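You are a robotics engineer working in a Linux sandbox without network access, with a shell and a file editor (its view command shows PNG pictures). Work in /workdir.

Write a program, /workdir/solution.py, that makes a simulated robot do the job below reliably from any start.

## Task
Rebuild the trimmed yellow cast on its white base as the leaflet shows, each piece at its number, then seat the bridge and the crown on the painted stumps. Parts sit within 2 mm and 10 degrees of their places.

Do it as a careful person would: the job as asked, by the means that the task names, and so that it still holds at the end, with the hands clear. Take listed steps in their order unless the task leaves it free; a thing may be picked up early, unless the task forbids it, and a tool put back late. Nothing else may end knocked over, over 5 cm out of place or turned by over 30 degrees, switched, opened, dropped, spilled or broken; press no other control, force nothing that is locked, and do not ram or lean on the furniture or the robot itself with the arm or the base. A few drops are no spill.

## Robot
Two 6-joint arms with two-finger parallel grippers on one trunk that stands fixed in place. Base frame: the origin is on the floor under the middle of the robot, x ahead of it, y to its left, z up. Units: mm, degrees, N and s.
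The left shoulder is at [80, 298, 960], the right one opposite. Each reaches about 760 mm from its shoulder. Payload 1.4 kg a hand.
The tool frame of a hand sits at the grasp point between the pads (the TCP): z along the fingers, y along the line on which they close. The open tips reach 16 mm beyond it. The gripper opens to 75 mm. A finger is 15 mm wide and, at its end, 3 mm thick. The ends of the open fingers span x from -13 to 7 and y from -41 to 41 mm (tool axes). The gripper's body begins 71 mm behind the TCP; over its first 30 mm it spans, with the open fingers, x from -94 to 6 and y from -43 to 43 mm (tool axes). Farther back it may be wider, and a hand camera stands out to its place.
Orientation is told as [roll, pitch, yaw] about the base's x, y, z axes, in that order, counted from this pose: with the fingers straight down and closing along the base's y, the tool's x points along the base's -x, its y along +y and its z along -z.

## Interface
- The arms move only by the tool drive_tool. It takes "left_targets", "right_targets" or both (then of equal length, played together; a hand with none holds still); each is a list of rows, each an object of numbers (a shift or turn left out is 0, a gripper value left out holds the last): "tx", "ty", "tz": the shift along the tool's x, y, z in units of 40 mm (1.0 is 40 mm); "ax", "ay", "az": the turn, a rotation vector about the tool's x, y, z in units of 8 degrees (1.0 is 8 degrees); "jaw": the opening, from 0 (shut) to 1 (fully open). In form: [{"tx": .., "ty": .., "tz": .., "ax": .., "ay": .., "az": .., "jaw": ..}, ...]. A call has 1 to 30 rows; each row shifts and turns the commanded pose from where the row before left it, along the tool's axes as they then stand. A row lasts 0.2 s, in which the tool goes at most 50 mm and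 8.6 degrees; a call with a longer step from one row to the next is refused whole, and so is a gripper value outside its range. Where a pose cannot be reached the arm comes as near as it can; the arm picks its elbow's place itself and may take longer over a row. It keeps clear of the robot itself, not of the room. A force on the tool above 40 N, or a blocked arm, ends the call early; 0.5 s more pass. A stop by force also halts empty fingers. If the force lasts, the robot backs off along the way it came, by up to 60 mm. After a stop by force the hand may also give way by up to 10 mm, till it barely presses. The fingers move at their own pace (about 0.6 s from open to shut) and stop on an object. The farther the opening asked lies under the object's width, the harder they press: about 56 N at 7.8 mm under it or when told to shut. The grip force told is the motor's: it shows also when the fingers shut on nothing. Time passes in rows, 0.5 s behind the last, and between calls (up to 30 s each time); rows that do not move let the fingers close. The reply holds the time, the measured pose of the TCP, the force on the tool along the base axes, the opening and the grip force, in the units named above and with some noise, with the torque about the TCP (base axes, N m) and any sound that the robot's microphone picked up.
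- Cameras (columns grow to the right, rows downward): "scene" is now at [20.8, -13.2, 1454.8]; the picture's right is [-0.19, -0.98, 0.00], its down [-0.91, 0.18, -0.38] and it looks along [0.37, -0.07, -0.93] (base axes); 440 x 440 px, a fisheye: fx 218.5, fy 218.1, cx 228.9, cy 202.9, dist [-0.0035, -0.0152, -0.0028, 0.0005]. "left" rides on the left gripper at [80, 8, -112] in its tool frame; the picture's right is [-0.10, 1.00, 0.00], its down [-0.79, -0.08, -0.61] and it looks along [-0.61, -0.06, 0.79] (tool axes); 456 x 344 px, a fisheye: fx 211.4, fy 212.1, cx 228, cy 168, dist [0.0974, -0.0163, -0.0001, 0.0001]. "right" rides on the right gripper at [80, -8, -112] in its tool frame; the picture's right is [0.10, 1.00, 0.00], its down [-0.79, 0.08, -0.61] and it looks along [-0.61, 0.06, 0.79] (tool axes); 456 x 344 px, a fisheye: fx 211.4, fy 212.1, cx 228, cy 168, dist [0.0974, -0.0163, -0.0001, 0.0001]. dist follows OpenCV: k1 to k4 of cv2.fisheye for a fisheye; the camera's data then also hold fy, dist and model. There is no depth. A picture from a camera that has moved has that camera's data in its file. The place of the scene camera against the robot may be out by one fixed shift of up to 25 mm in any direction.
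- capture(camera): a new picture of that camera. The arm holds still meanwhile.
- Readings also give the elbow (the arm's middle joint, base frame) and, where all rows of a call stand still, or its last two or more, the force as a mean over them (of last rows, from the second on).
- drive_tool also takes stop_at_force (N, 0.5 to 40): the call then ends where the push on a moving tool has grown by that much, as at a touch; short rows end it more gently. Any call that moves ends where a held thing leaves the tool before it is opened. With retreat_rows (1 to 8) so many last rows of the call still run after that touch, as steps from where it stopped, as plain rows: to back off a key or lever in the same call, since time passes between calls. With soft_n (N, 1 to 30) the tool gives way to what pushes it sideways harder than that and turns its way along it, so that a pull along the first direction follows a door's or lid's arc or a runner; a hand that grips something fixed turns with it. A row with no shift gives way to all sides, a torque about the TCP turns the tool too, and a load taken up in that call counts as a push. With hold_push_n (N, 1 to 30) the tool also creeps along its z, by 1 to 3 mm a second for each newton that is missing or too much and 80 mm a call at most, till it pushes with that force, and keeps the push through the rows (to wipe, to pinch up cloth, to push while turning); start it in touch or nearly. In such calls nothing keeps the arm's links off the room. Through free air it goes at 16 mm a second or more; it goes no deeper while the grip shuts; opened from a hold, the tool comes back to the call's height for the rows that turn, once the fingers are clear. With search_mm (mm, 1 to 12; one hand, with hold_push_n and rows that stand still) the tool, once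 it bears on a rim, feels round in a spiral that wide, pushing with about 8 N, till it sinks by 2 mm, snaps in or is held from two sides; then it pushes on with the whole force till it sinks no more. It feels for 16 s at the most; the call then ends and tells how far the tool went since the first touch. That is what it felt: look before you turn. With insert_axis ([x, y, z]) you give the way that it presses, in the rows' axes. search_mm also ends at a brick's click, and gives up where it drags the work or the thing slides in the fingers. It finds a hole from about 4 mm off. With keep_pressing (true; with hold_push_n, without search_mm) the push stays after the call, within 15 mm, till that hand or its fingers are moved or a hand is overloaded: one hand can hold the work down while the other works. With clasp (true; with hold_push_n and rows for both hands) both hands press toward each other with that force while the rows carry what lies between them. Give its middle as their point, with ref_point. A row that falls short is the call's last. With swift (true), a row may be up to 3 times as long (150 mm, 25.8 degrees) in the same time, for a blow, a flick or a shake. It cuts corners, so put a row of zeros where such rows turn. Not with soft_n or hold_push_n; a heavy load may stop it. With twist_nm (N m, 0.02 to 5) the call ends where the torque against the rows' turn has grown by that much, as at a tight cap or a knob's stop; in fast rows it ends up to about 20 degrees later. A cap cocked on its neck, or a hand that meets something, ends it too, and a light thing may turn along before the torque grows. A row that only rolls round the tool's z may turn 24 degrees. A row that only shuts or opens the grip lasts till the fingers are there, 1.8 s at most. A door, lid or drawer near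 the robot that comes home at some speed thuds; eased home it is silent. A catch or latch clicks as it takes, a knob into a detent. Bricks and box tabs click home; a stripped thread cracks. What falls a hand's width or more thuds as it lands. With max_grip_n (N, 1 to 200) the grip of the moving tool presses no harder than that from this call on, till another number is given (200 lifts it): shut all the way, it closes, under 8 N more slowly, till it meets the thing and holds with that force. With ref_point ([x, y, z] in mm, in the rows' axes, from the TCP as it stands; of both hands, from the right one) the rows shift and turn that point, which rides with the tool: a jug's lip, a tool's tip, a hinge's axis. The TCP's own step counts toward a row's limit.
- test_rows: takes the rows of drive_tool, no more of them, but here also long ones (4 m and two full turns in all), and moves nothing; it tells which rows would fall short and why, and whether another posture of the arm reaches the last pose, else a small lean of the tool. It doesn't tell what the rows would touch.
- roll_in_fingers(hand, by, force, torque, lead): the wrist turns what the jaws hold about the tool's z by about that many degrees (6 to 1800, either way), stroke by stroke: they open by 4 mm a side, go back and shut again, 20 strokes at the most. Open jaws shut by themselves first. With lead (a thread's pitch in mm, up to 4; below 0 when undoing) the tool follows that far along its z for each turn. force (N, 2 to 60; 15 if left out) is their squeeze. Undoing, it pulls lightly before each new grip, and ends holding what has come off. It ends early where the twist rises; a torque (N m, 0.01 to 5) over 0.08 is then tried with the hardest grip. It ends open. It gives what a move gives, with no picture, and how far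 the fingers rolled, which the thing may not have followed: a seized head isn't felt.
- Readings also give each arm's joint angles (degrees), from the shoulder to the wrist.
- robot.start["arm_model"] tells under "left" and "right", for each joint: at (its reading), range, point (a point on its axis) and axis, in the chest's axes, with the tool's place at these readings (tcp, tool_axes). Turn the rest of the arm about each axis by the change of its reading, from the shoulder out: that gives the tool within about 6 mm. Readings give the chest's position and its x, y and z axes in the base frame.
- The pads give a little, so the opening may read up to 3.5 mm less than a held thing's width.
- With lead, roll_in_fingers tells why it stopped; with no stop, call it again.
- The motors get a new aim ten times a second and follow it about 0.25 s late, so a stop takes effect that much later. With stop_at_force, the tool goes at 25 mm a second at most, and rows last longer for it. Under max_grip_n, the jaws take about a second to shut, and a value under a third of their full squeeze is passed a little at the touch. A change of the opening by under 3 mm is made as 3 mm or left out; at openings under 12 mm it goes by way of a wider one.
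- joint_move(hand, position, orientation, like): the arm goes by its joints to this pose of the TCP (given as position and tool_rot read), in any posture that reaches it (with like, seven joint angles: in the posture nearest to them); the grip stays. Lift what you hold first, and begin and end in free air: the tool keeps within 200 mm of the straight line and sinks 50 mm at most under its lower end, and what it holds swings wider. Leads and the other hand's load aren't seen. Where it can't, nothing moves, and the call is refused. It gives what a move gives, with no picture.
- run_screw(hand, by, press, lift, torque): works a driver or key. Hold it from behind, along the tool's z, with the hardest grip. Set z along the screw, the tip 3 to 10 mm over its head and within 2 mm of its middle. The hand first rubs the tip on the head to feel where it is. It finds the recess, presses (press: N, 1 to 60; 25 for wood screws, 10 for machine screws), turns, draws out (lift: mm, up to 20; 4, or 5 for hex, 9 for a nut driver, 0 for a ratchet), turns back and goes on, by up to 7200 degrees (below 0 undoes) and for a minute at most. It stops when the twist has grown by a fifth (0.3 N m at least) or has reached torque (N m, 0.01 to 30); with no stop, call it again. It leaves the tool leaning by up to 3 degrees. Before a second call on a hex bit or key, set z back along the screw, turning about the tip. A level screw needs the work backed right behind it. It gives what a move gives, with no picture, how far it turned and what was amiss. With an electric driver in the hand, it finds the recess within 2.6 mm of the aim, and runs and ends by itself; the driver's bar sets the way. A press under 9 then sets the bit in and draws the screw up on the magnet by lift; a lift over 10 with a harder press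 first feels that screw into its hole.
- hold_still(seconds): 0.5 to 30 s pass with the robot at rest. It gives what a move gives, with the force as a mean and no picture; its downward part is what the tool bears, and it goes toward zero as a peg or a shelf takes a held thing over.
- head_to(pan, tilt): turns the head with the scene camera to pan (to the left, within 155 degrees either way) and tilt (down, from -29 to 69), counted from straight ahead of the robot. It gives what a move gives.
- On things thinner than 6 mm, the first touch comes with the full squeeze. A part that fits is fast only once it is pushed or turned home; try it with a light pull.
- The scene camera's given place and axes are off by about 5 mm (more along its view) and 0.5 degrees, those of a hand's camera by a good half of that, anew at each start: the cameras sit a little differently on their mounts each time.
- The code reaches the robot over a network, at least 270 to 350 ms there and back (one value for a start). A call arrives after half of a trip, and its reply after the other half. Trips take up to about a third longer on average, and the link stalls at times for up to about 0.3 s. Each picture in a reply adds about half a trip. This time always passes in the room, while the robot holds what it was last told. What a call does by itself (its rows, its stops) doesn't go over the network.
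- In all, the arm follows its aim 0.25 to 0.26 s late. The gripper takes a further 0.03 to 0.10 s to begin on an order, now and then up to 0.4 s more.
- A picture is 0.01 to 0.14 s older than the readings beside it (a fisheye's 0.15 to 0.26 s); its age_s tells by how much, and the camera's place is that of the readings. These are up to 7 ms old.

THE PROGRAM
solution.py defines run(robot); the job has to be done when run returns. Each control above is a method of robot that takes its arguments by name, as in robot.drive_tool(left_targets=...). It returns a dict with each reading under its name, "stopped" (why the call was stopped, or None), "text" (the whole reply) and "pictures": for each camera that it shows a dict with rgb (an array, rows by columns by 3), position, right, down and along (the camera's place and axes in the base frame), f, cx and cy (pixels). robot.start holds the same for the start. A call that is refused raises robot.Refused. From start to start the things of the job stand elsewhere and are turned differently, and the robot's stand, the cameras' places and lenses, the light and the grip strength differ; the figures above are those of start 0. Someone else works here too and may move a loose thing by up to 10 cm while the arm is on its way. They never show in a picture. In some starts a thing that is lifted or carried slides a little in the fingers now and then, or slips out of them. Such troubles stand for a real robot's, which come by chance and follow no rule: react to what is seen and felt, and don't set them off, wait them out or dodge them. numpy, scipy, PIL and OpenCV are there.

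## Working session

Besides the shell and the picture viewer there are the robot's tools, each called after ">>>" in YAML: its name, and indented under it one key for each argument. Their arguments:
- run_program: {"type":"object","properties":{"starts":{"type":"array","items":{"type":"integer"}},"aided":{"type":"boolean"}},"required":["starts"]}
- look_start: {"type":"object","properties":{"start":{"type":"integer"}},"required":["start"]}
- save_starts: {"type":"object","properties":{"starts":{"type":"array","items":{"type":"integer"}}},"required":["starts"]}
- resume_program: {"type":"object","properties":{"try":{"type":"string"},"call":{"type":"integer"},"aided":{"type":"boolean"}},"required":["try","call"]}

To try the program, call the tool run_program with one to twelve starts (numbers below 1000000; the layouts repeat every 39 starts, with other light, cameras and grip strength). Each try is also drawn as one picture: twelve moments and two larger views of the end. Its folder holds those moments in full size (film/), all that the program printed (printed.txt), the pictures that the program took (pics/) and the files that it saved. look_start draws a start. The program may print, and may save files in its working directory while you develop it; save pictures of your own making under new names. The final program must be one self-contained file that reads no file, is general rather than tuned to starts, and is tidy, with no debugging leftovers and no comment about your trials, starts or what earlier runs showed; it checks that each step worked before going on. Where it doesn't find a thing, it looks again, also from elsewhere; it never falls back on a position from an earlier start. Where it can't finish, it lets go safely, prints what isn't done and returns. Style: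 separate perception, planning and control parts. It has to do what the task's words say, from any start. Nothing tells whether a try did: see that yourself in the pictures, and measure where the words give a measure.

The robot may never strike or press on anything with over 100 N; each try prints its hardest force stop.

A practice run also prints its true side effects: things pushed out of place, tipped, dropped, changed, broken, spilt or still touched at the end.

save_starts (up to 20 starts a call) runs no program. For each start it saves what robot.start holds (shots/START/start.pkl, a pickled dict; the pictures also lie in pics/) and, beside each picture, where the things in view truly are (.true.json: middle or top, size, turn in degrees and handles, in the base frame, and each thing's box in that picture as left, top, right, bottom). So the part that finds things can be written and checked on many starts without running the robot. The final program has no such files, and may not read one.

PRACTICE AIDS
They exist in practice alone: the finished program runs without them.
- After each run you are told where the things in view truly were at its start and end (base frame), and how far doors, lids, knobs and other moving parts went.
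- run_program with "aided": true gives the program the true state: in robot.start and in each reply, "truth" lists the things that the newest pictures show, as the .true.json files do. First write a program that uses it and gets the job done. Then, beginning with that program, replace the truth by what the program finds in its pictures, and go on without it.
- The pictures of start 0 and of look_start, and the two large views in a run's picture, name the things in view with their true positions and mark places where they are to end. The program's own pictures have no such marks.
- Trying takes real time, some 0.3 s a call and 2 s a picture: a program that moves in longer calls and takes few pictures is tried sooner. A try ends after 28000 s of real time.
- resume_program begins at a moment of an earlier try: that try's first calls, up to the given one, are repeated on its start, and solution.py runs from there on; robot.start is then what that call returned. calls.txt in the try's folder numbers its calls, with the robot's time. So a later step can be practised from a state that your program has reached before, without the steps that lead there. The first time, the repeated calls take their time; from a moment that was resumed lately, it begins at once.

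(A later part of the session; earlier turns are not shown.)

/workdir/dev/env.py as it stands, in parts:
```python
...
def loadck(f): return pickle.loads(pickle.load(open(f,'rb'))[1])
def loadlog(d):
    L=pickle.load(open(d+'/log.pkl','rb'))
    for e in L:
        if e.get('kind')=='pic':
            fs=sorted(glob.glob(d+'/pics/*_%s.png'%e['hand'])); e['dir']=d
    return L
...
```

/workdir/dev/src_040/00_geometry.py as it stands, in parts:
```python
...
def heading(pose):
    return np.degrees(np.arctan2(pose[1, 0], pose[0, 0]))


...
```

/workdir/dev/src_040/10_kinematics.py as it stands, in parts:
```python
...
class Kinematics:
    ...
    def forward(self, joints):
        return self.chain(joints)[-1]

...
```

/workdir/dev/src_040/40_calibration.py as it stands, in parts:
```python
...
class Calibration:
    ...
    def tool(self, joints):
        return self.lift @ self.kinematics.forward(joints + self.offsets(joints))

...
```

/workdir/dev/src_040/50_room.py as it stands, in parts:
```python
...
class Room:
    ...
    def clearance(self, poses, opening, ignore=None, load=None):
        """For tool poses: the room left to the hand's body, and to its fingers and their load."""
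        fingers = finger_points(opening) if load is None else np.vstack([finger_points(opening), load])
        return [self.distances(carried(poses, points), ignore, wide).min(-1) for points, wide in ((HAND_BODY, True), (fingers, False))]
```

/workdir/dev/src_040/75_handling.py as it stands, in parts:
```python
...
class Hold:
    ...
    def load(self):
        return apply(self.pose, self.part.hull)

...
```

>>> run_program:
  starts: [1,3,7,9,11,12,14,16]
  aided: true

```text
start 1: the program ran to its end; ended at 1199 s after 487 calls; force stops 0; side effects: none; picture: runs/040_start1/film.png
truly, at the start (base frame, mm): white cast base middle [496.0, -71.0, 767.0], turned 134.0 degrees; red die middle [491.0, 61.0, 754.0], turned -30.0 degrees; blue die middle [387.0, -99.0, 754.0], turned 139.0 degrees; short front piece middle [403.0, -18.0, 760.0], turned -44.0 degrees; long front piece middle [446.0, -159.0, 755.0], turned 2.0 degrees; molar piece middle [498.0, -192.0, 745.0], turned -9.0 degrees; porcelain bridge middle [455.0, 37.0, 766.0], turned -44.0 degrees; wooden die rack middle [402.0, -19.0, 753.0], turned -44.0 degrees; cast leaflet middle [711.0, 30.0, 873.0], turned -48.0 degrees
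truly, at the end (base frame, mm): white cast base middle [496.0, -71.0, 767.0], turned 134.0 degrees; red die middle [505.0, -99.0, 798.0], turned 50.0 degrees; gap piece middle [511.0, -90.0, 795.0], turned 58.0 degrees; blue die middle [515.0, -82.0, 798.0], turned 67.0 degrees; short front piece middle [517.0, -66.0, 799.0], turned 98.0 degrees; long front piece middle [498.0, -51.0, 799.0], turned 178.0 degrees; green die middle [649.0, -105.0, 745.0], turned -22.0 degrees; molar piece middle [498.0, -192.0, 745.0], turned -9.0 degrees; porcelain crown middle [584.0, -181.0, 766.0], turned -45.0 degrees; blue polishing lens middle [685.0, -183.0, 764.0], turned -45.0 degrees; black sanding drum middle [705.0, -202.0, 767.0], turned -45.0 degrees; green polishing cone middle [724.0, -221.0, 770.0], turned -45.0 degrees; wooden die rack middle [558.0, -208.0, 753.0], turned -45.0 degrees; blue drying rack middle [723.0, -221.0, 749.0], turned -45.0 degrees; white felt wheel middle [742.0, -241.0, 763.0], turned -45.0 degrees; pink grinding stone middle [761.0, -259.0, 766.0], turned -45.0 degrees
Trouble: no grip takes the green die to its seat
Trouble: no grip takes the green die to its seat
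Trouble: no grip takes the green die to its seat
Trouble: the green die is not where it was
Trouble: no grip takes the green die to its seat
Trouble: no grip takes the green die to its seat
Trouble: no grip takes the green die to its seat
Trouble: no grip takes the green die to its seat
Trouble: no grip takes the green die to its seat
"the %s is not seated" % part.name)
    ~~~~~~~~~~~~^^^^^^^^^^^^^^^^^^^^^^^^^^^^^^^^^^^^^^^^^^^^^^^^^
  File "solution.py", line 2699, in persist
    self.recover(trouble)
    ~~~~~~~~~~~~^^^^^^^^^
  File "solution.py", line 2675, in recover
    say(); budget() #DEV
           ~~~~~~^^
  File "solution.py", line 2840, in budget
    if len(TROUBLES)>=LIMIT: raise RuntimeError('too many troubles')
                             ^^^^^^^^^^^^^^^^^^^^^^^^^^^^^^^^^^^^^^^
RuntimeError: too many troubles

start 3: the program ran to its end; ended at 1603 s after 681 calls; force stops 0; side effects: none; picture: runs/040_start3/film.png
truly, at the start (base frame, mm): white cast base middle [523.0, -7.0, 767.0], turned -33.0 degrees; red die middle [434.0, -69.0, 754.0], turned 40.0 degrees; gap piece middle [437.0, 139.0, 751.0], turned 88.0 degrees; blue die middle [561.0, 119.0, 754.0], turned 128.0 degrees; short front piece middle [389.0, 17.0, 760.0], turned -48.0 degrees; long front piece middle [544.0, -248.0, 755.0], turned 126.0 degrees; green die middle [501.0, -160.0, 754.0], turned 145.0 degrees; porcelain bridge middle [444.0, 69.0, 766.0], turned -48.0 degrees; wooden die rack middle [388.0, 17.0, 753.0], turned -48.0 degrees; wooden die rack middle [600.0, -82.0, 753.0], turned -42.0 degrees; cast leaflet middle [726.0, 145.0, 873.0], turned -44.0 degrees
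truly, at the end (base frame, mm): white cast base middle [589.0, 37.0, 767.0], turned -32.0 degrees; red die middle [574.0, 61.0, 798.0], turned -117.0 degrees; gap piece middle [570.0, 52.0, 795.0], turned -108.0 degrees; blue die middle [568.0, 43.0, 798.0], turned -96.0 degrees; short front piece middle [570.0, 27.0, 799.0], turned -68.0 degrees; long front piece middle [592.0, 16.0, 799.0], turned 13.0 degrees; molar piece middle [554.0, -76.0, 747.0], turned 81.0 degrees; porcelain crown middle [626.0, -53.0, 766.0], turned -42.0 degrees; wooden die rack middle [600.0, -82.0, 753.0], turned -42.0 degrees; blue polishing lens middle [685.0, -112.0, 764.0], turned -45.0 degrees; wooden die rack middle [388.0, 15.0, 753.0], turned -46.0 degrees; black sanding drum middle [705.0, -131.0, 767.0], turned -45.0 degrees; bur stand middle [639.0, -235.0, 751.0], turned -45.0 degrees; green polishing cone middle [724.0, -150.0, 770.0], turned -45.0 degrees; blue drying rack middle [723.0, -151.0, 749.0], turned -45.0 degrees; white felt wheel middle [742.0, -170.0, 763.0], turned -45.0 degrees
Trouble: the left camera does not see the base well
Trouble: the left arm was stopped: stopped in row 6 (left hand): the held thing left the tool; the commanded pose is now the measured one
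Trouble: no grip takes the molar piece to its seat
Trouble: no grip takes the molar piece to its seat
Trouble: no grip takes the molar piece to its seat
Trouble: no grip takes the molar piece to its seat
Trouble: no grip takes the molar piece to its seat
Trouble: no grip takes the molar piece to its seat
Trouble: no grip takes the molar piece to its seat
"the %s is not seated" % part.name)
    ~~~~~~~~~~~~^^^^^^^^^^^^^^^^^^^^^^^^^^^^^^^^^^^^^^^^^^^^^^^^^
  File "solution.py", line 2699, in persist
    self.recover(trouble)
    ~~~~~~~~~~~~^^^^^^^^^
  File "solution.py", line 2675, in recover
    say(); budget() #DEV
           ~~~~~~^^
  File "solution.py", line 2840, in budget
    if len(TROUBLES)>=LIMIT: raise RuntimeError('too many troubles')
                             ^^^^^^^^^^^^^^^^^^^^^^^^^^^^^^^^^^^^^^^
RuntimeError: too many troubles

start 7: the program ran to its end; ended at 1564 s after 732 calls; force stops 0; side effects: none; picture: runs/040_start7/film.png
truly, at the start (base frame, mm): white cast base middle [542.0, 2.0, 767.0], turned -66.0 degrees; red die middle [504.0, -100.0, 754.0], turned -145.0 degrees; gap piece middle [504.0, 111.0, 751.0], turned 125.0 degrees; blue die middle [454.0, -101.0, 754.0], turned -40.0 degrees; short front piece middle [415.0, 29.0, 760.0], turned -46.0 degrees; long front piece middle [482.0, -177.0, 755.0], turned 9.0 degrees; green die middle [357.0, 71.0, 754.0], turned 118.0 degrees; molar piece middle [555.0, -258.0, 745.0], turned -115.0 degrees; porcelain bridge middle [469.0, 83.0, 766.0], turned -46.0 degrees; wooden die rack middle [415.0, 29.0, 753.0], turned -46.0 degrees
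truly, at the end (base frame, mm): white cast base middle [542.0, 2.0, 767.0], turned -67.0 degrees; red die middle [544.0, 31.0, 798.0], turned -151.0 degrees; gap piece middle [536.0, 25.0, 795.0], turned -144.0 degrees; blue die middle [529.0, 19.0, 798.0], turned -133.0 degrees; short front piece middle [521.0, 5.0, 799.0], turned -102.0 degrees; long front piece middle [533.0, -16.0, 799.0], turned -21.0 degrees; green die middle [554.0, -19.0, 798.0], turned 9.0 degrees; molar piece middle [565.0, -16.0, 799.0], turned 18.0 degrees; porcelain bridge middle [537.0, 25.0, 812.0], turned -143.0 degrees; porcelain crown middle [554.0, -18.0, 812.0], turned 10.0 degrees
Trouble: the bridge does not go in
DONE

start 9: the program ran to its end; ended at 994 s after 421 calls; force stops 2, the hardest at 58 N; side effects: dc piece6 on the floor; picture: runs/040_start9/film.png
truly, at the start (base frame, mm): white cast base middle [469.0, -43.0, 767.0], turned 85.0 degrees; red die middle [284.0, -134.0, 754.0], turned 28.0 degrees; gap piece middle [412.0, 65.0, 751.0], turned -38.0 degrees; blue die middle [384.0, -96.0, 754.0], turned 97.0 degrees; short front piece middle [291.0, -51.0, 760.0], turned -42.0 degrees; long front piece middle [478.0, -345.0, 755.0], turned -57.0 degrees; green die middle [338.0, -162.0, 754.0], turned -30.0 degrees; molar piece middle [370.0, -195.0, 745.0], turned -31.0 degrees; porcelain bridge middle [341.0, 7.0, 766.0], turned -42.0 degrees; wooden die rack middle [491.0, -202.0, 753.0], turned -45.0 degrees; wooden die rack middle [291.0, -51.0, 753.0], turned -42.0 degrees; bur stand middle [568.0, -306.0, 751.0], turned -45.0 degrees; black sanding drum middle [634.0, -202.0, 767.0], turned -45.0 degrees; white felt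 wheel middle [672.0, -241.0, 763.0], turned -45.0 degrees; blue drying rack middle [653.0, -221.0, 749.0], turned -45.0 degrees; cast leaflet middle [645.0, 44.0, 873.0], turned -44.0 degrees
truly, at the end (base frame, mm): white cast base middle [457.0, -33.0, 767.0], turned 95.0 degrees; red die middle [446.0, -59.0, 798.0], turned 10.0 degrees; short front piece middle [476.0, -42.0, 799.0], turned 58.0 degrees; molar piece middle [370.0, -195.0, 745.0], turned -31.0 degrees
Trouble: the right arm was stopped: stopped in row 9 (right hand): the force on the tool passed its limit at 40 N (the readings are from after the stop); the commanded pose is now the measured one
Trouble: no clear way for the right arm
Trouble: no clear way for the right arm
Trouble: no clear way for the right arm
Trouble: no clear way for the right arm
Trouble: no clear way for the right arm
Trouble: no clear way for the right arm
Trouble: no clear way for the right arm
Trouble: no clear way for the right arm
"the %s is not seated" % part.name)
    ~~~~~~~~~~~~^^^^^^^^^^^^^^^^^^^^^^^^^^^^^^^^^^^^^^^^^^^^^^^^^
  File "solution.py", line 2699, in persist
    self.recover(trouble)
    ~~~~~~~~~~~~^^^^^^^^^
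  File "solution.py", line 2675, in recover
    say(); budget() #DEV
           ~~~~~~^^
  File "solution.py", line 2840, in budget
    if len(TROUBLES)>=LIMIT: raise RuntimeError('too many troubles')
                             ^^^^^^^^^^^^^^^^^^^^^^^^^^^^^^^^^^^^^^^
RuntimeError: too many troubles

start 11: the program ran to its end; ended at 1718 s after 729 calls; force stops 0; side effects: none; picture: runs/040_start11/film.png
truly, at the start (base frame, mm): white cast base middle [562.0, 95.0, 767.0], turned -69.0 degrees; red die middle [478.0, 19.0, 754.0], turned -5.0 degrees; gap piece middle [503.0, 175.0, 751.0], turned -87.0 degrees; blue die middle [382.0, 17.0, 754.0], turned -109.0 degrees; short front piece middle [385.0, 135.0, 760.0], turned -47.0 degrees; long front piece middle [591.0, -34.0, 760.0], turned -44.0 degrees; green die middle [478.0, 210.0, 754.0], turned 166.0 degrees; molar piece middle [486.0, -47.0, 745.0], turned 97.0 degrees; porcelain bridge middle [439.0, 188.0, 766.0], turned -47.0 degrees; wooden die rack middle [384.0, 135.0, 753.0], turned -47.0 degrees
truly, at the end (base frame, mm): white cast base middle [565.0, 97.0, 767.0], turned -75.0 degrees; porcelain crown middle [642.0, 19.0, 766.0], turned -44.0 degrees; blue polishing lens middle [721.0, -6.0, 764.0], turned -45.0 degrees; black sanding drum middle [740.0, -25.0, 767.0], turned -45.0 degrees; green polishing cone middle [759.0, -44.0, 770.0], turned -45.0 degrees; wooden die rack middle [616.0, -8.0, 753.0], turned -44.0 degrees; blue drying rack middle [759.0, -45.0, 749.0], turned -45.0 degrees; white felt wheel middle [778.0, -64.0, 763.0], turned -45.0 degrees; pink grinding stone middle [797.0, -83.0, 766.0], turned -45.0 degrees; bur stand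 middle [674.0, -130.0, 751.0], turned -45.0 degrees; cast leaflet middle [766.0, 187.0, 873.0], turned -45.0 degrees; wooden die rack middle [384.0, 134.0, 753.0], turned -47.0 degrees; orange bench towel middle [946.0, -230.0, 759.0], its own corners [[928.0, -331.0, 741.0], [1052.0, -290.0, 745.0], [930.0, -134.0, 752.0], [814.0, -155.0, 741.0]], 31% lying open
Trouble: the green die does not sit right
Trouble: the green die is not where it was
Trouble: the green die is not where it was
t.name)
    ~~~~~~~~~~~~^^^^^^^^^^^^^^^^^^^^^^^^^^^^^^^^^^^^^^^^^^^^^^^^^
  File "solution.py", line 2700, in persist
    return step(trouble)
  File "solution.py", line 2740, in attempt
    find = None if self.hold else self.room.loose.get(part) or self.seek(part)
                                                               ~~~~~~~~~^^^^^^
  File "solution.py", line 2291, in seek
    raise Hopeless("the %s is not to be found" % part.name)
<run_path>.Hopeless: the green die is not to be found

start 12: the program ran to its end; ended at 1221 s after 514 calls; force stops 0; side effects: none; picture: runs/040_start12/film.png
truly, at the start (base frame, mm): white cast base middle [498.0, -54.0, 767.0], turned -44.0 degrees; red die middle [429.0, -92.0, 754.0], turned 80.0 degrees; gap piece middle [461.0, 85.0, 751.0], turned 51.0 degrees; blue die middle [396.0, -75.0, 754.0], turned -105.0 degrees; short front piece middle [346.0, -6.0, 760.0], turned -46.0 degrees; long front piece middle [514.0, -184.0, 760.0], turned -42.0 degrees; green die middle [381.0, -122.0, 754.0], turned 5.0 degrees; molar piece middle [609.0, -187.0, 745.0], turned -175.0 degrees; porcelain bridge middle [399.0, 48.0, 766.0], turned -46.0 degrees; wooden die rack middle [345.0, -6.0, 753.0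], turned -46.0 degrees; cast leaflet middle [664.0, 73.0, 873.0], turned -50.0 degrees
truly, at the end (base frame, mm): white cast base middle [498.0, -54.0, 767.0], turned -44.0 degrees; blue die middle [479.0, -43.0, 798.0], turned -109.0 degrees; short front piece middle [478.0, -60.0, 799.0], turned -79.0 degrees; long front piece middle [496.0, -74.0, 799.0], turned 3.0 degrees; green die middle [518.0, -69.0, 798.0], turned 32.0 degrees; molar piece middle [609.0, -187.0, 745.0], turned -175.0 degrees; porcelain bridge middle [399.0, 49.0, 766.0], turned -46.0 degrees; porcelain crown middle [563.0, -128.0, 766.0], turned -42.0 degrees; bur stand middle [603.0, -271.0, 751.0], turned -45.0 degrees; black sanding drum middle [669.0, -167.0, 767.0], turned -45.0 degrees; blue polishing lens middle [650.0, -147.0, 764.0], turned -45.0 degrees; green polishing cone middle [688.0, -185.0, 770.0], turned -45.0 degrees; wooden die rack middle [538.0, -157.0, 753.0], turned -42.0 degrees; white felt wheel middle [707.0, -205.0, 763.0], turned -45.0 degrees; blue drying rack middle [688.0, -186.0, 749.0], turned -45.0 degrees; pink grinding stone middle [726.0, -224.0, 766.0], turned -45.0 degrees
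Trouble: no grip takes the molar piece to its seat
Trouble: no grip takes the molar piece to its seat
Trouble: no grip takes the molar piece to its seat
Trouble: no grip takes the molar piece to its seat
Trouble: no grip takes the molar piece to its seat
Trouble: no grip takes the molar piece to its seat
Trouble: no grip takes the molar piece to its seat
Trouble: no grip takes the molar piece to its seat
Trouble: no grip takes the molar piece to its seat
"the %s is not seated" % part.name)
    ~~~~~~~~~~~~^^^^^^^^^^^^^^^^^^^^^^^^^^^^^^^^^^^^^^^^^^^^^^^^^
  File "solution.py", line 2699, in persist
    self.recover(trouble)
    ~~~~~~~~~~~~^^^^^^^^^
  File "solution.py", line 2675, in recover
    say(); budget() #DEV
           ~~~~~~^^
  File "solution.py", line 2840, in budget
    if len(TROUBLES)>=LIMIT: raise RuntimeError('too many troubles')
                             ^^^^^^^^^^^^^^^^^^^^^^^^^^^^^^^^^^^^^^^
RuntimeError: too many troubles

start 14: the program ran to its end; ended at 1142 s after 442 calls; force stops 0; side effects: none; picture: runs/040_start14/film.png
truly, at the start (base frame, mm): white cast base middle [505.0, -21.0, 767.0], turned 39.0 degrees; red die middle [464.0, -143.0, 754.0], turned -32.0 degrees; gap piece middle [421.0, 109.0, 751.0], turned -48.0 degrees; blue die middle [440.0, -165.0, 754.0], turned 134.0 degrees; short front piece middle [355.0, -109.0, 755.0], turned -54.0 degrees; long front piece middle [525.0, -315.0, 755.0], turned -158.0 degrees; green die middle [377.0, -202.0, 754.0], turned 46.0 degrees; molar piece middle [395.0, -140.0, 745.0], turned 167.0 degrees; porcelain bridge middle [410.0, 59.0, 766.0], turned -45.0 degrees; wooden die rack middle [357.0, 3.0, 753.0], turned -45.0 degrees; wooden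 die rack middle [527.0, -166.0, 753.0], turned -45.0 degrees; bur stand middle [603.0, -271.0, 751.0], turned -45.0 degrees; black sanding drum middle [669.0, -167.0, 767.0], turned -45.0 degrees; cast leaflet middle [693.0, 61.0, 873.0], turned -51.0 degrees; blue drying rack middle [688.0, -186.0, 749.0], turned -45.0 degrees
truly, at the end (base frame, mm): white cast base middle [505.0, -21.0, 767.0], turned 39.0 degrees; red die middle [477.0, -28.0, 798.0], turned -45.0 degrees; gap piece middle [484.0, -35.0, 795.0], turned -38.0 degrees; blue die middle [492.0, -39.0, 798.0], turned -26.0 degrees; short front piece middle [508.0, -43.0, 799.0], turned 4.0 degrees; long front piece middle [471.0, -83.0, 749.0], turned -79.0 degrees; green die middle [377.0, -202.0, 754.0], turned 46.0 degrees; molar piece middle [395.0, -140.0, 745.0], turned 167.0 degrees; porcelain bridge middle [410.0, 59.0, 766.0], turned -45.0 degrees; porcelain crown middle [554.0, -139.0, 766.0], turned -45.0 degrees; wooden die rack middle [357.0, 3.0, 753.0], turned -45.0 degrees; wooden die rack middle [527.0, -166.0, 753.0], turned -45.0 degrees; blue polishing lens middle [650.0, -147.0, 764.0], turned -45.0 degrees; bur stand middle [603.0, -271.0, 751.0], turned -45.0 degrees; black sanding drum middle [669.0, -167.0, 767.0], turned -45.0 degrees; green polishing cone middle [688.0, -185.0, 770.0], turned -45.0 degrees
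Trouble: the right arm was stopped: stopped in row 7 (right hand): the held thing left the tool; the commanded pose is now the measured one
Trouble: no grip takes the long front piece to its seat
Trouble: no grip takes the long front piece to its seat
Trouble: no grip takes the long front piece to its seat
Trouble: no grip takes the long front piece to its seat
Trouble: no grip takes the long front piece to its seat
Trouble: no grip takes the long front piece to its seat
Trouble: no grip takes the long front piece to its seat
Trouble: no grip takes the long front piece to its seat
"the %s is not seated" % part.name)
    ~~~~~~~~~~~~^^^^^^^^^^^^^^^^^^^^^^^^^^^^^^^^^^^^^^^^^^^^^^^^^
  File "solution.py", line 2699, in persist
    self.recover(trouble)
    ~~~~~~~~~~~~^^^^^^^^^
  File "solution.py", line 2675, in recover
    say(); budget() #DEV
           ~~~~~~^^
  File "solution.py", line 2840, in budget
    if len(TROUBLES)>=LIMIT: raise RuntimeError('too many troubles')
                             ^^^^^^^^^^^^^^^^^^^^^^^^^^^^^^^^^^^^^^^
RuntimeError: too many troubles

start 16: the program ran to its end; ended at 1890 s after 763 calls; force stops 0; side effects: none; picture: runs/040_start16/film.png
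truly, at the start (base frame, mm): white cast base middle [460.0, -68.0, 767.0], turned 150.0 degrees; gap piece middle [343.0, -40.0, 756.0], turned 131.0 degrees; blue die middle [440.0, -267.0, 754.0], turned -160.0 degrees; short front piece middle [343.0, -103.0, 755.0], turned -23.0 degrees; long front piece middle [508.0, -289.0, 755.0], turned 127.0 degrees; green die middle [406.0, -136.0, 754.0], turned -125.0 degrees; molar piece middle [421.0, -164.0, 745.0], turned -55.0 degrees; porcelain bridge middle [382.0, 44.0, 766.0], turned -42.0 degrees; wooden die rack middle [332.0, -13.0, 753.0], turned -42.0 degrees; wooden die rack middle [554.0, -135.0, 753.0], turned -41.0 degrees; bur stand middle [603.0, -271.0, 751.0], turned -45.0 degrees
truly, at the end (base frame, mm): white cast base middle [460.0, -68.0, 767.0], turned 150.0 degrees; red die middle [476.0, -93.0, 798.0], turned 66.0 degrees; gap piece middle [480.0, -83.0, 795.0], turned 73.0 degrees; blue die middle [482.0, -74.0, 798.0], turned 84.0 degrees; short front piece middle [479.0, -58.0, 799.0], turned 115.0 degrees; long front piece middle [457.0, -48.0, 799.0], turned -166.0 degrees; green die middle [438.0, -59.0, 798.0], turned -134.0 degrees; molar piece middle [432.0, -67.0, 799.0], turned -125.0 degrees; porcelain bridge middle [382.0, 44.0, 766.0], turned -42.0 degrees; porcelain crown middle [579.0, -107.0, 766.0], turned -41.0 degrees; wooden die rack middle [332.0, -13.0, 753.0], turned -42.0 degrees; wooden die rack middle [554.0, -135.0, 753.0], turned -41.0 degrees; blue polishing lens middle [650.0, -147.0, 764.0], turned -45.0 degrees; black sanding drum middle [669.0, -167.0, 767.0], turned -45.0 degrees; cast leaflet middle [748.0, 19.0, 873.0], turned -48.0 degrees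; green polishing cone middle [688.0, -185.0, 770.0], turned -45.0 degrees
Trouble: the fingers do not hold the gap piece as meant
Trouble: the fingers do not hold the gap piece as meant
Trouble: the blue die is not where it was
Trouble: the blue die is not where it was
Trouble: no grip takes the blue die to its seat
Trouble: no grip takes the blue die to its seat
Trouble: no grip takes the blue die to its seat
Trouble: the blue die is not where it was
Trouble: the bridge is not where it was
"the %s is not seated" % part.name)
    ~~~~~~~~~~~~^^^^^^^^^^^^^^^^^^^^^^^^^^^^^^^^^^^^^^^^^^^^^^^^^
  File "solution.py", line 2699, in persist
    self.recover(trouble)
    ~~~~~~~~~~~~^^^^^^^^^
  File "solution.py", line 2675, in recover
    say(); budget() #DEV
           ~~~~~~^^
  File "solution.py", line 2840, in budget
    if len(TROUBLES)>=LIMIT: raise RuntimeError('too many troubles')
                             ^^^^^^^^^^^^^^^^^^^^^^^^^^^^^^^^^^^^^^^
RuntimeError: too many troubles
```

```bash
cd /workdir && for s in 3 9 11 14; do echo == $s; grep -v '^[0-9]*$' runs/040_start$s/say.txt | grep -v ' CK \|via ready' | sed 's/ sank.*//' | cut -c1-175 | tail -16; grep ' CK ' runs/040_start$s/say.txt | tr '\n' ' '; echo; done
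```

```text
== 3
395 in  [2.1 -4.8 11.1] [-2.3 -1.2 4.4] P[-2.4 -1.2 1.7] P[-1.9 -1. 1.4] aim [-1.5 -0.1 10.9] h 0.2 [-0.5 0.9 -0.6]
402 check [-0. 0.4 -0.6 -0.9] 1.51
418 pick long front piece right tilt 0 off -0.7 tries 2 [-0.3 -0.5 -0.1] w 16.6 15.6 sc 1.29
429 put 2 2 [1.4 -0.1 0.7 -0. -0. 0.] -0.7
451 pick long front piece right tilt -38 off -0.3 tries 2 [-0.4 0.2 0.2] w 14.5 13.9 sc 1.26
469 in  [0.4 -5.8 10.8] [-2.8 -1. 6.9] P[-2.4 -0.8 1.4] P[-2.2 -0.5 0.7] aim [-1.5 0.1 10.6] h -0.1 [-0.3 0.4 0.6]
476 check [-0. 0.7 0.4 -0.1] 1.37
487 pick green die right tilt 0 off -0.3 tries 0 [1.4 -0.8 0.8] w 11.0 10.1 sc 1.43
498 put 0 2 [0.8 0.3 -0.3 0.1 0.1 0.1] 0.1
517 pick green die right tilt -45 off 1.5 tries 1 [-0.5 0.6 1.] w 14.0 13.3 sc 0.96
535 in  [1.2 -2.7 9.4] [1.6 -0.6 7.6] P[3.1 0.5 -0.9] P[2.9 0.5 -1.] aim [-0.7 -0.1 9.7] h -0.4 [0.5 0.4 0.1]
542 check [0. 0.1 0. -0.5] 1.26
553 pick molar piece right tilt -45 off -0.2 tries 1 [0.5 -0.8 -0.7] w 14.0 13.0 sc 1.13
563 put 0 1 [0.4 1. 0.7 0.1 0.1 -0.5] 0.4
583 pick molar piece left tilt -37 off 3.8 tries 1 [0.5 0.3 0.1] w 9.9 8.7 sc 1.40
681 cpu 126 t None
147 CK 0 213 CK 1 291 CK 2 365 CK 3 402 CK 4 476 CK 5 542 CK 6 
== 9
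181 in  [3.8 -2.7 11.3] [-1.2 -0.7 3.1] P[-0.9 -0.7 1.4] P[-0.8 -0.5 1.2] aim [-0.7 -0.1 11.2] h -0.2 [0.7 1.6 0.3]
188 check [-0.2 1.5 0.5 0.4] 1.48
199 pick blue die right tilt -7 off 1.1 tries 0 [-0.1 -0.5 0.8] w 14.0 12.9 sc 1.05
219 in  [4.7 -3.1 10.4] [-0.3 -0.4 2.5] P[-0.3 -0.4 2.5] P[-0.5 -0.1 0.7] aim [-0.5 -0.1 10.5] h 0.1 [0.6 2.1 -2.2]
226 check [-0.4 0.6 0.1 0.5] 1.19
237 pick short front piece right tilt -7 off 2.5 tries 0 [-0.6 -0.5 0.7] w 15.5 14.8 sc 1.23
255 in  [1.8 -5.3 11.5] [-1.3 -0.1 5.] P[-0.8 -0.3 1.4] P[-1.1 -0.4 1.5] aim [-1.1 -0.3 11.3] h 0.0 [1. 1. 0.3]
262 check [0.3 0.4 -0.3 0.5] 1.4
276 pick long front piece right tilt 0 off -2.2 tries 1 [-0.3 -0.2 -0.7] w 15.5 14.4 sc 1.16
295 in  [2.1 -4.1 11.1] [-0.3 -0.1 5.6] P[-0.5 -0.4 1.6] P[-0.3 -0.3 1.4] aim [-0.7 -0.1 11.] h 0.3 [1. 0.8 0.4]
303 check [-0.5 -0.4 -0.8 -0.1] 1.52
315 pick green die right tilt 0 off -0.8 tries 0 [-0.2 0. 1.] w 14.0 13.3 sc 1.01
325 put 0 1 [0.8 0.6 1.1 0. 0.1 0.3] -0.7
345 pick green die right tilt 0 off 1.2 tries 1 [-0.8 -0. 0.] w 14.0 13.3 sc 1.34
369 in  [1.9 -4.8 10.2] [-1.3 -5. 10.1] [-0.8 -1.7 10.] [0.2 -1.8 9.7] [-0.5 -0.1 0.5] P[-0.1 0.6 0.4] P[-0.2 0.3 0.4] aim [0.3 0.1 10.] h 0.2 [1.3 1. 2.6]
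421 cpu 108 t 993.7
111 CK 0 148 CK 1 188 CK 2 226 CK 3 262 CK 4 303 CK 5 
== 11
310 in  [3.3 -2.9 11.4] [-1.3 -1.1 6.6] P[-0.9 -0.6 1.2] P[-0.8 -0.7 1.2] aim [-1.5 -0.3 11.2] h -0.0 [0.2 0.4 -2.5]
317 check [0.4 -0.1 -0.3 -0.1] 0.74
319 check [0.5 0.9 -0.8 -0.1] 0.9
331 pick long front piece left tilt -38 off None tries 2 [-0.2 -0.9 -1.1] w 14.5 13.6 sc 1.37
355 in  [-1. -6.7 11.1] [1.3 1.8 10.5] [-1.3 0.1 8.2] P[-1.2 -0.5 1.5] P[-1.4 -0.4 0.7] aim [-1.9 0.1 10.7] h -0.2 [0.9 0.5 0.8]
362 check [0.8 -0.9 -2.2 0.5] 1.4
379 pick green die left tilt -30 off 0.3 tries 3 [0.2 -0.2 0.8] w 14.0 13.2 sc 1.25
399 in  [3. -3.1 9.9] [1. -0.1 6.5] P[0.6 -0.4 6.2] P[0.5 -0.5 5.6] P[0.4 -0.3 5.4] aim [-0.5 0.1 10.] h 5.3 [1.7 1. -1.1]
407 check [5.7 -0.3 0.6 -0.2] 0.84
410 check [5.8 0.9 0.5 -0.1] 0.75
433 pick green die left tilt -30 off 1.3 tries 2 [0.8 0.6 0.7] w 14.0 13.4 sc 1.03
439 slid [1.6 0.1 0.8 -1.3 -0.2 0.1]
443 put 0 1 [0.7 1.1 6.7 0. -0.1 1.4] 0.5
540 survey anew
631 survey anew
729 cpu 141 t None
109 CK 0 174 CK 1 241 CK 2 281 CK 3 319 CK 4 362 CK 5 
== 14
130 pick red die right tilt -15 off 1.0 tries 0 [1.5 0.9 -0.2] w 9.7 8.7 sc 1.57
146 in  [0.2 -2.3 4.9] P[-0.1 -2. 1.4] P[-0.2 -2.1 1.5] aim [0.1 -0.9 10.9] h 0.2 [-1.4 0.3 2.2]
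153 check [-0. 0.7 0.2 0.1] 1.39
171 pick gap piece left tilt -22 off 0.3 tries 1 [0.6 1.5 -1.1] w 14.0 13.1 sc 1.42
189 in  [3. -3.6 9.8] [-0.4 -0.2 6.3] P[-0.1 0.2 0.1] P[-0.1 0. 0.3] aim [-0.5 0.1 10.] h 0.1 [0.4 2.1 1.6]
196 check [-0.2 0.6 0.1 0.4] 1.54
208 pick blue die right tilt 15 off 1.2 tries 0 [-0.9 -0.2 0.5] w 14.0 13.3 sc 0.85
227 in  [3.7 -2.9 11.1] [-0.9 -0.9 5.9] P[-0. 0.1 1.8] P[0.2 0.1 1.] aim [0.3 0.1 11.1] h -0.1 [-0. 1.4 2.2]
234 check [-0. 0.5 0.3 1.] 1.21
247 pick short front piece right tilt -15 off 1.1 tries 1 [0.1 -0.1 0.4] w 15.3 14.5 sc 1.42
269 in  [3.8 -3.7 11.3] [0.8 -0.9 11.4] [-1.8 -0.1 10.5] [-1. -1.2 4.9] P[-0.8 -0.8 1.4] P[-1. -0.9 1.4] aim [-0.9 -0.3 11.1] h 0.1 [-0.1 1.3 -0.]
276 check [-0. 0.5 0. -0.5] 1.46
295 pick long front piece right tilt 0 off 0.5 tries 4 [-0. -0.2 -0.] w 16.6 16.1 sc 1.39
306 put 2 2 [1.2 -0.7 1.5 0. -0. 0.] 0.7
326 pick long front piece right tilt -22 off 1.0 tries 1 [-0.9 0.2 -0.7] w 14.5 13.8 sc 1.22
442 cpu 115 t None
119 CK 0 153 CK 1 196 CK 2 234 CK 3 276 CK 4 
```

```bash
cd /workdir && sed -n 368,385p runs/040_start9/calls.txt | cut -c1-100 | tr '\n' ';'; cat > /tmp/a.py <<'E'
exec(open("dev/env.py").read())
run='040_start9'; w,=loadck('runs/%s/ck_5.pkl'%run); L=loadlog('runs/'+run); room=w.room
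print(room.base[:3,3],room.leaflet[:3,3],heading(room.leaflet))
for e in L:
    if e['kind']=='send' and 368<=e['call']<=385:
        arm=[a for a in w.arms if a.hand==e['hand']][0]
        T=arm.calibration.tool(e['commands']); b,t=room.clearance(T,0)
        print(e['call'],e['hand'],e['by'],e['was'].round(),'->',e['commands'][-1].round(),'now',e['now'].round(),arm.calibration.tool(e['now'])[:3,3].round(),len(T),b.min().round(),t.min().round())
        if e['call']>=374 and len(T)>8 and e['call']<378: print(np.c_[e['commands'],T[:,:3,3],b,t].round()[::2])
E
python /tmp/a.py; grep -n 'via ready' runs/040_start9/say.txt | head -3
```

```text
368 853.9 s drive_tool;369 854.1 s capture;370 855.8 s drive_tool;371 857.6 s drive_tool;372 860.3 s drive_tool;373 861.9 s drive_tool;374 866.5 s drive_tool;375 868.1 s joint_move;376 869.2 s joint_move;377 873.4 s drive_tool;378 874.4 s joint_move;379 877.9 s drive_tool;380 878.2 s capture;381 881.6 s drive_tool;382 881.9 s capture;383 886.9 s drive_tool;384 887.2 s capture;385 893.3 s drive_tool;[469.92 -42.03 794.  ] [577.42 -23.03 740.  ] -44.499999999999964
368 right press [32. 70. 32. 75. 89. 56.] -> [32. 74. 33. 73. 91. 56.] now [32. 70. 32. 74. 89. 56.] [475.  -7. 810.] 12 24.0 -34.0
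370 right relax [32. 71. 31. 75. 89. 56.] -> [32. 70. 31. 75. 89. 56.] now [32. 70. 31. 75. 89. 56.] [476.  -6. 814.] 2 25.0 -31.0
371 right set_fingers [32. 70. 31. 75. 89. 56.] -> [32. 70. 31. 75. 89. 56.] now [32. 70. 32. 75. 89. 56.] [475.  -6. 813.] 6 41.0 1.0
372 right set_fingers [32. 70. 32. 75. 89. 56.] -> [32. 70. 31. 75. 89. 56.] now [32. 70. 32. 74. 89. 56.] [474.  -6. 812.] 5 41.0 1.0
373 right set_fingers [32. 70. 32. 74. 89. 56.] -> [32. 70. 31. 75. 89. 56.] now [32. 69. 33. 74. 89. 56.] [473.  -7. 811.] 4 41.0 1.0
374 right glide [32. 69. 33. 74. 89. 56.] -> [32. 72. 22. 84. 89. 56.] now [32. 81. 19. 81. 87. 54.] [466.  -8. 778.] 10 41.0 -0.0
[[ 32.  70.  31.  75.  89.  56. 475.  -6. 811.  41.   1.]
 [ 32.  70.  31.  76.  89.  56. 472.  -8. 815.  44.  -0.]
 [ 32.  71.  27.  79.  89.  56. 472.  -8. 826.  50.   3.]
 [ 32.  72.  22.  83.  89.  56. 470.  -9. 834.  54.   7.]
 [ 32.  73.  21.  84.  89.  56. 469. -10. 834.  55.   7.]]
377 right glide [32. 86. 14. 87. 87. 54.] -> [32. 77. 22. 85. 87. 54.] now [32. 68. 24. 73. 86. 54.] [504.  18. 861.] 18 0.0 -42.0
[[ 32.  83.  18.  86.  87.  54. 445. -22. 765.  14. -36.]
 [ 32.  84.  17.  86.  87.  54. 448. -20. 762.  11. -36.]
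 [ 32.  84.  21.  85.  87.  54. 440. -25. 753.   1. -40.]
 [ 32.  82.  22.  85.  87.  54. 440. -25. 760.   8. -38.]
 [ 32.  81.  22.  85.  87.  54. 444. -23. 772.  20. -31.]
 [ 32.  79.  22.  85.  87.  54. 448. -20. 784.  30. -27.]
 [ 32.  78.  22.  85.  87.  54. 452. -18. 796.  36. -15.]
 [ 32.  76.  22.  85.  87.  54. 455. -16. 806.  41.  -4.]
 [ 32.  76.  22.  85.  87.  54. 456. -15. 808.  42.  -2.]]
379 right glide [32. 67. 25. 71. 84. 54.] -> [ 18.  25. 114.  26.  65.  -1.] now [ 18.  26. 113.  30.  66.  -1.] [ 366. -137.  814.] 14 50.0 41.0
381 right glide [ 18.  26. 113.  30.  66.  -1.] -> [ 46.  34. 101.  39. 113.  29.] now [ 46.  34. 102.  42. 112.  29.] [346. -87. 809.] 13 52.0 32.0
383 right glide [ 46.  34. 102.  42. 112.  29.] -> [ 33.  42.  87.  64.  70. -70.] now [ 34.  42.  87.  66.  70. -70.] [ 348. -102.  819.] 21 52.0 36.0
385 right glide [ 34.  42.  87.  66.  70. -70.] -> [ -0. -44.  97.  39.  90.   0.] now [  2. -40.  91.  43.  92.  -1.] [ 309. -302. 1277.] 26 68.0 47.0
1:67 via ready
29:406 via ready
31:409 via ready
```

View /workdir/runs/040_start9/film.png

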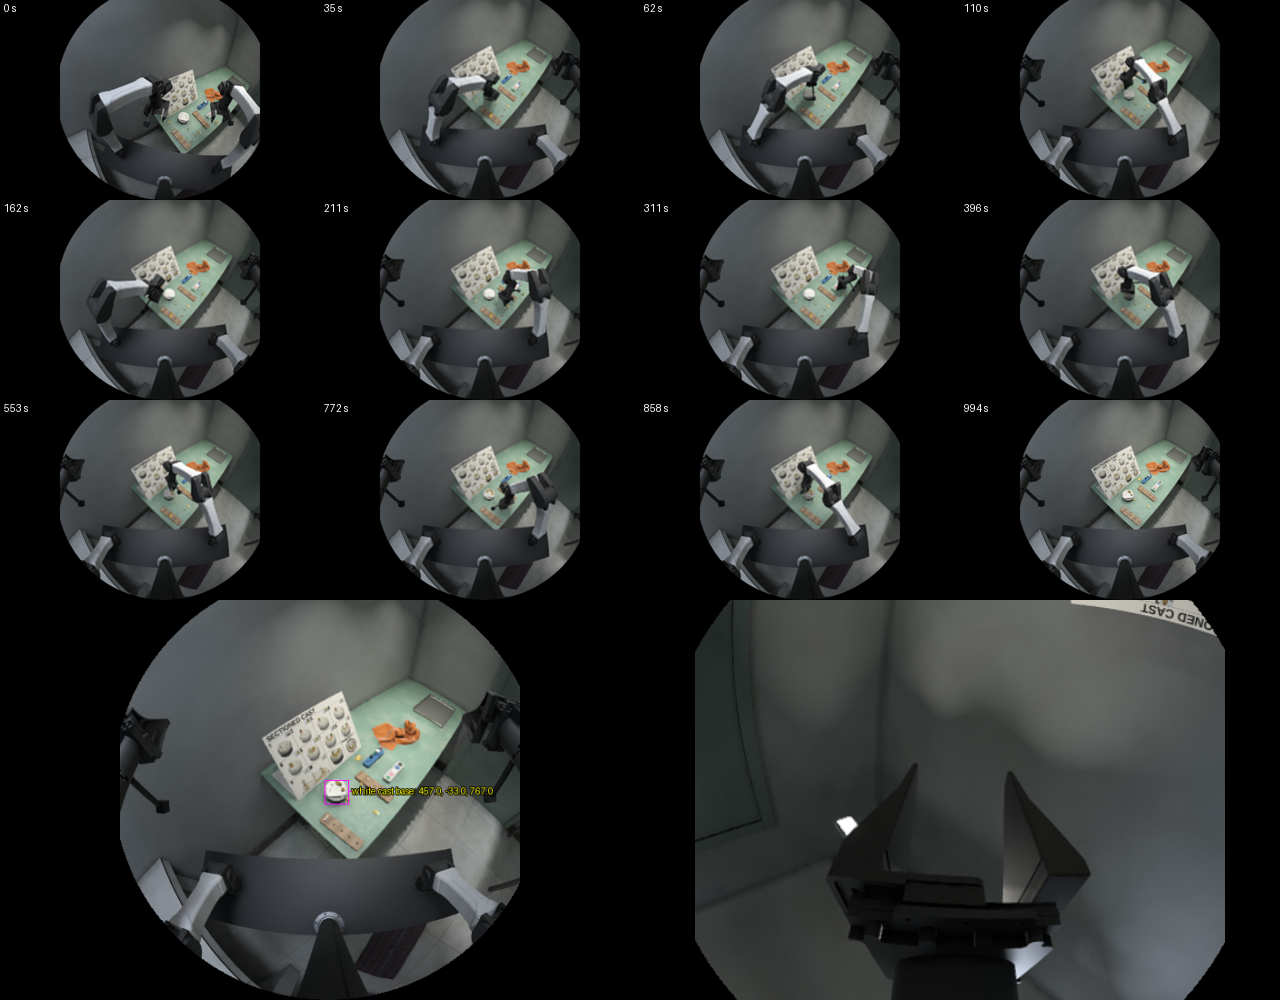

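```bash
cd /workdir && cat > /tmp/a.py <<'E'
exec(open("dev/env.py").read())
rows=[]
for d in sorted(glob.glob('runs/03[78]_*')+glob.glob('runs/040_*')):
    for e in pickle.load(open(d+'/log.pkl','rb')):
        if e['kind']=='send' and e['commands'][:,2].min()<31:
            K=Kinematics(e['hand']); c=e['commands']
            rows.append((c[:,2].min().round(1),c[-1,2].round(1),d[5:],e['call'],e['by'],(e['now']-c[-1])[1:4].round(1),(K.forward(e['now'])-K.forward(c[-1]))[:3,3].round(1)))
rows.sort(key=lambda r:r[0]); print(len(rows))
for r in rows[:26]+rows[26::8]: print(*r)
st=pickle.load(open('shots/0/start.pkl','rb')); print([j['range'] for j in st['arm_model']['right']['joints']] if 'joints' in st['arm_model']['right'] else st['arm_model']['right'])
E
python /tmp/a.py
```

```text
220
14.6 14.6 040_start14 330 glide [-29.2  59.9 -27.6] [-64.8 -69.1 -22.6]
15.0 21.9 040_start9 377 glide [ -8.7   2.5 -12.5] [51.2 35.1 65.2]
20.5 71.9 038_start7 39 glide [-0.7  0.3 -0.1] [ 0.8 -0.3  4.8]
21.1 28.8 040_start16 458 glide [-0.3  1.  -0.1] [-1.7  1.6 -2.8]
21.3 21.9 040_start7 369 glide [-1.6  1.9 -6.7] [21.4 13.9  6.2]
21.3 21.9 040_start7 572 glide [-0.9  1.6 -1.4] [ 1.  -2.2  1.4]
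21.3 21.9 040_start7 574 glide [-1.3  3.2 -1.7] [-2.   0.6 -3.7]
21.3 21.9 040_start7 576 glide [ 0.3 -0.2  0.6] [-2.5  0.7 -2. ]
21.3 21.9 040_start7 578 glide [-0.5  1.  -0.3] [-0.7  1.   0.3]
21.3 21.9 040_start7 580 glide [-1.5  3.1 -1.4] [-1.3  1.6 -0.3]
21.3 21.9 040_start7 582 glide [-1.   1.6 -0.8] [1.1 1.1 2.4]
21.3 21.9 040_start7 591 glide [-2.9  5.6 -2.7] [-2.1  2.3  0.9]
21.3 21.9 040_start9 374 glide [ 8.6 -3.  -2.1] [ -4.5   1.  -60.1]
21.5 22.1 040_start7 605 glide [ 1.6 -1.8  1. ] [-1.2  0.6 -6.3]
21.7 28.7 040_start11 417 glide [-0.9  1.1 -0.3] [-0.7  1.6  2.6]
21.9 55.7 040_start1 76 glide [ 0.5  0.2 -0.5] [-0.4 -0.5 -6.3]
21.9 87.1 040_start7 370 glide [0.4 0.3 0.3] [-1.9 -2.5 -6.6]
21.9 23.1 040_start7 584 peck [-1.7  4.1  1.3] [-9.8 13.6 -1.6]
21.9 28.3 040_start7 593 peck [0.3 1.4 4.1] [-20.9   8.  -10.6]
22.1 55.6 040_start7 606 glide [-0.5  1.9 -0.2] [-3.7  6.5 -4. ]
23.1 28.3 040_start7 586 press [-1.8  3.6 -1. ] [-3.5  4.1  1. ]
23.2 71.4 040_start7 34 glide [ 1.2 -1.1  1.2] [-0.9 -3.  -6.5]
23.2 23.9 040_start7 353 glide [ 0.5 -0.4  0. ] [ 0.2  0.3 -2.4]
23.5 37.5 040_start3 129 glide [0.4 0.2 0. ] [-2.   0.7 -5.3]
23.8 114.5 040_start9 379 glide [ 0.8 -1.1  3.9] [-9.4 -4.5 -1.5]
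23.9 28.5 040_start11 68 glide [-0.7  0.8 -0.3] [-0.8 -1.1  2.8]
23.9 25.7 040_start7 355 glide [-0.7  1.5 -0.6] [-1.5 -0.5 -0.3]
25.2 95.5 040_start11 316 glide [0.7 1.3 0.3] [ -8.2   5.6 -16. ]
25.4 56.7 040_start7 296 glide [-0.  -0.7  0.5] [0.4 2.3 2.7]
26.0 27.8 040_start7 361 press [-3.5  1.9 -2.8] [11.8  6.8 24.3]
26.8 96.9 040_start12 56 glide [-0.3  0.2 -0.3] [-1.  -0.   0.7]
27.1 27.7 040_start3 44 glide [-0.8  0.7 -0.2] [-0.   1.   4.3]
27.5 30.4 038_start3 63 glide [1.  0.1 0.4] [  0.6   4.7 -13.3]
27.8 28.5 040_start11 644 glide [ 0.9 -0.1 -0.8] [ 1.  -0.8 -7.9]
28.1 28.7 040_start11 640 glide [ 0.3 -1.6  0.5] [ 1.6 -2.8  4.1]
28.2 28.8 040_start1 398 glide [-0.7  1.3 -0.9] [0.3 0.4 1.6]
28.4 42.7 038_start3 702 glide [-0.2 -0.  -0.2] [ 1.6 -1.3  2.4]
28.5 28.5 040_start7 365 relax [-0.4  0.6 -0.3] [-0.1  0.3  0.9]
28.6 29.3 040_start1 471 glide [ 0.7 -2.   0.8] [ 1.1 -2.4  3.6]
28.8 78.8 038_start8 227 glide [-0.4  0.1  0.1] [-0.5 -0.6  2.8]
28.9 29.5 038_start1 217 glide [-0.9  2.  -1.3] [ 1.1  2.4 -0.7]
29.1 29.8 040_start12 65 glide [ 0.9 -1.8  0.4] [ 1.2 -2.2  1.2]
29.3 71.2 038_start1 400 glide [ 0.3 -0.1  0.2] [-1.1  0.4 -3. ]
29.5 64.0 038_start1 219 glide [ 0.  -0.1 -0.2] [ 2.1  0.2 -0.3]
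29.6 29.6 040_start1 467 glide [-0.9 -0.1 -0.4] [3.1 1.8 8.5]
29.8 30.4 040_start11 546 glide [ 2.7 -5.3  2.9] [-0.5  2.5 -0.4]
30.0 98.4 038_start7 43 glide [-0.  -0.1  0.4] [-0.3 -0.6  0.6]
30.3 61.8 038_start1 204 glide [ 0.1  0.8 -0.2] [-3.2 -1.3 -5.1]
30.4 34.3 040_start16 456 glide [-0.  -0.2  0.4] [0.3 0.5 0.3]
30.8 31.4 040_start3 25 glide [ 0.4  0.3 -0.3] [-0.4  0.4 -4.4]
31.0 31.6 040_start16 390 glide [ 0.4  0.2 -0.2] [-1.1  0.8 -5.2]
{'at': [44.25, 16.9, 0.0, 85.58, 77.19, 89.53, 43.94], 'range': [[-148.0, 173.0], [-88.0, 118.0], [0.0, 0.0], [2.0, 175.0], [-88.0, 88.0], [2.0, 178.0], [-118.0, 118.0]], 'point': [[60.0, -300.0, -40.9], [74.3, -286.0, 0.0], [74.3, -286.0, 0.0], [129.3, -232.5, 252.6], [309.9, -56.5, 258.2], [338.5, -28.7, 184.5], [310.2, -55.9, 148.9]], 'axis': [[0.0, 0.0, 1.0], [-0.6978, 0.7163, 0.0], [0.0, 0.0, 0.0], [-0.6978, 0.7163, 0.0], [-0.6978, 0.7163, 0.0], [-0.7163, -0.6978, -0.0057], [-0.0017, 0.0099, -1.0]], 'slides': [False, False, False, False, False, False, False], 'tcp': [266.0, -54.8, 18.0], 'tool_axes': [[-1.0, -0.0054, 0.0016], [-0.0054, 0.9999, 0.0099], [-0.0017, 0.0099, -1.0]]}
```

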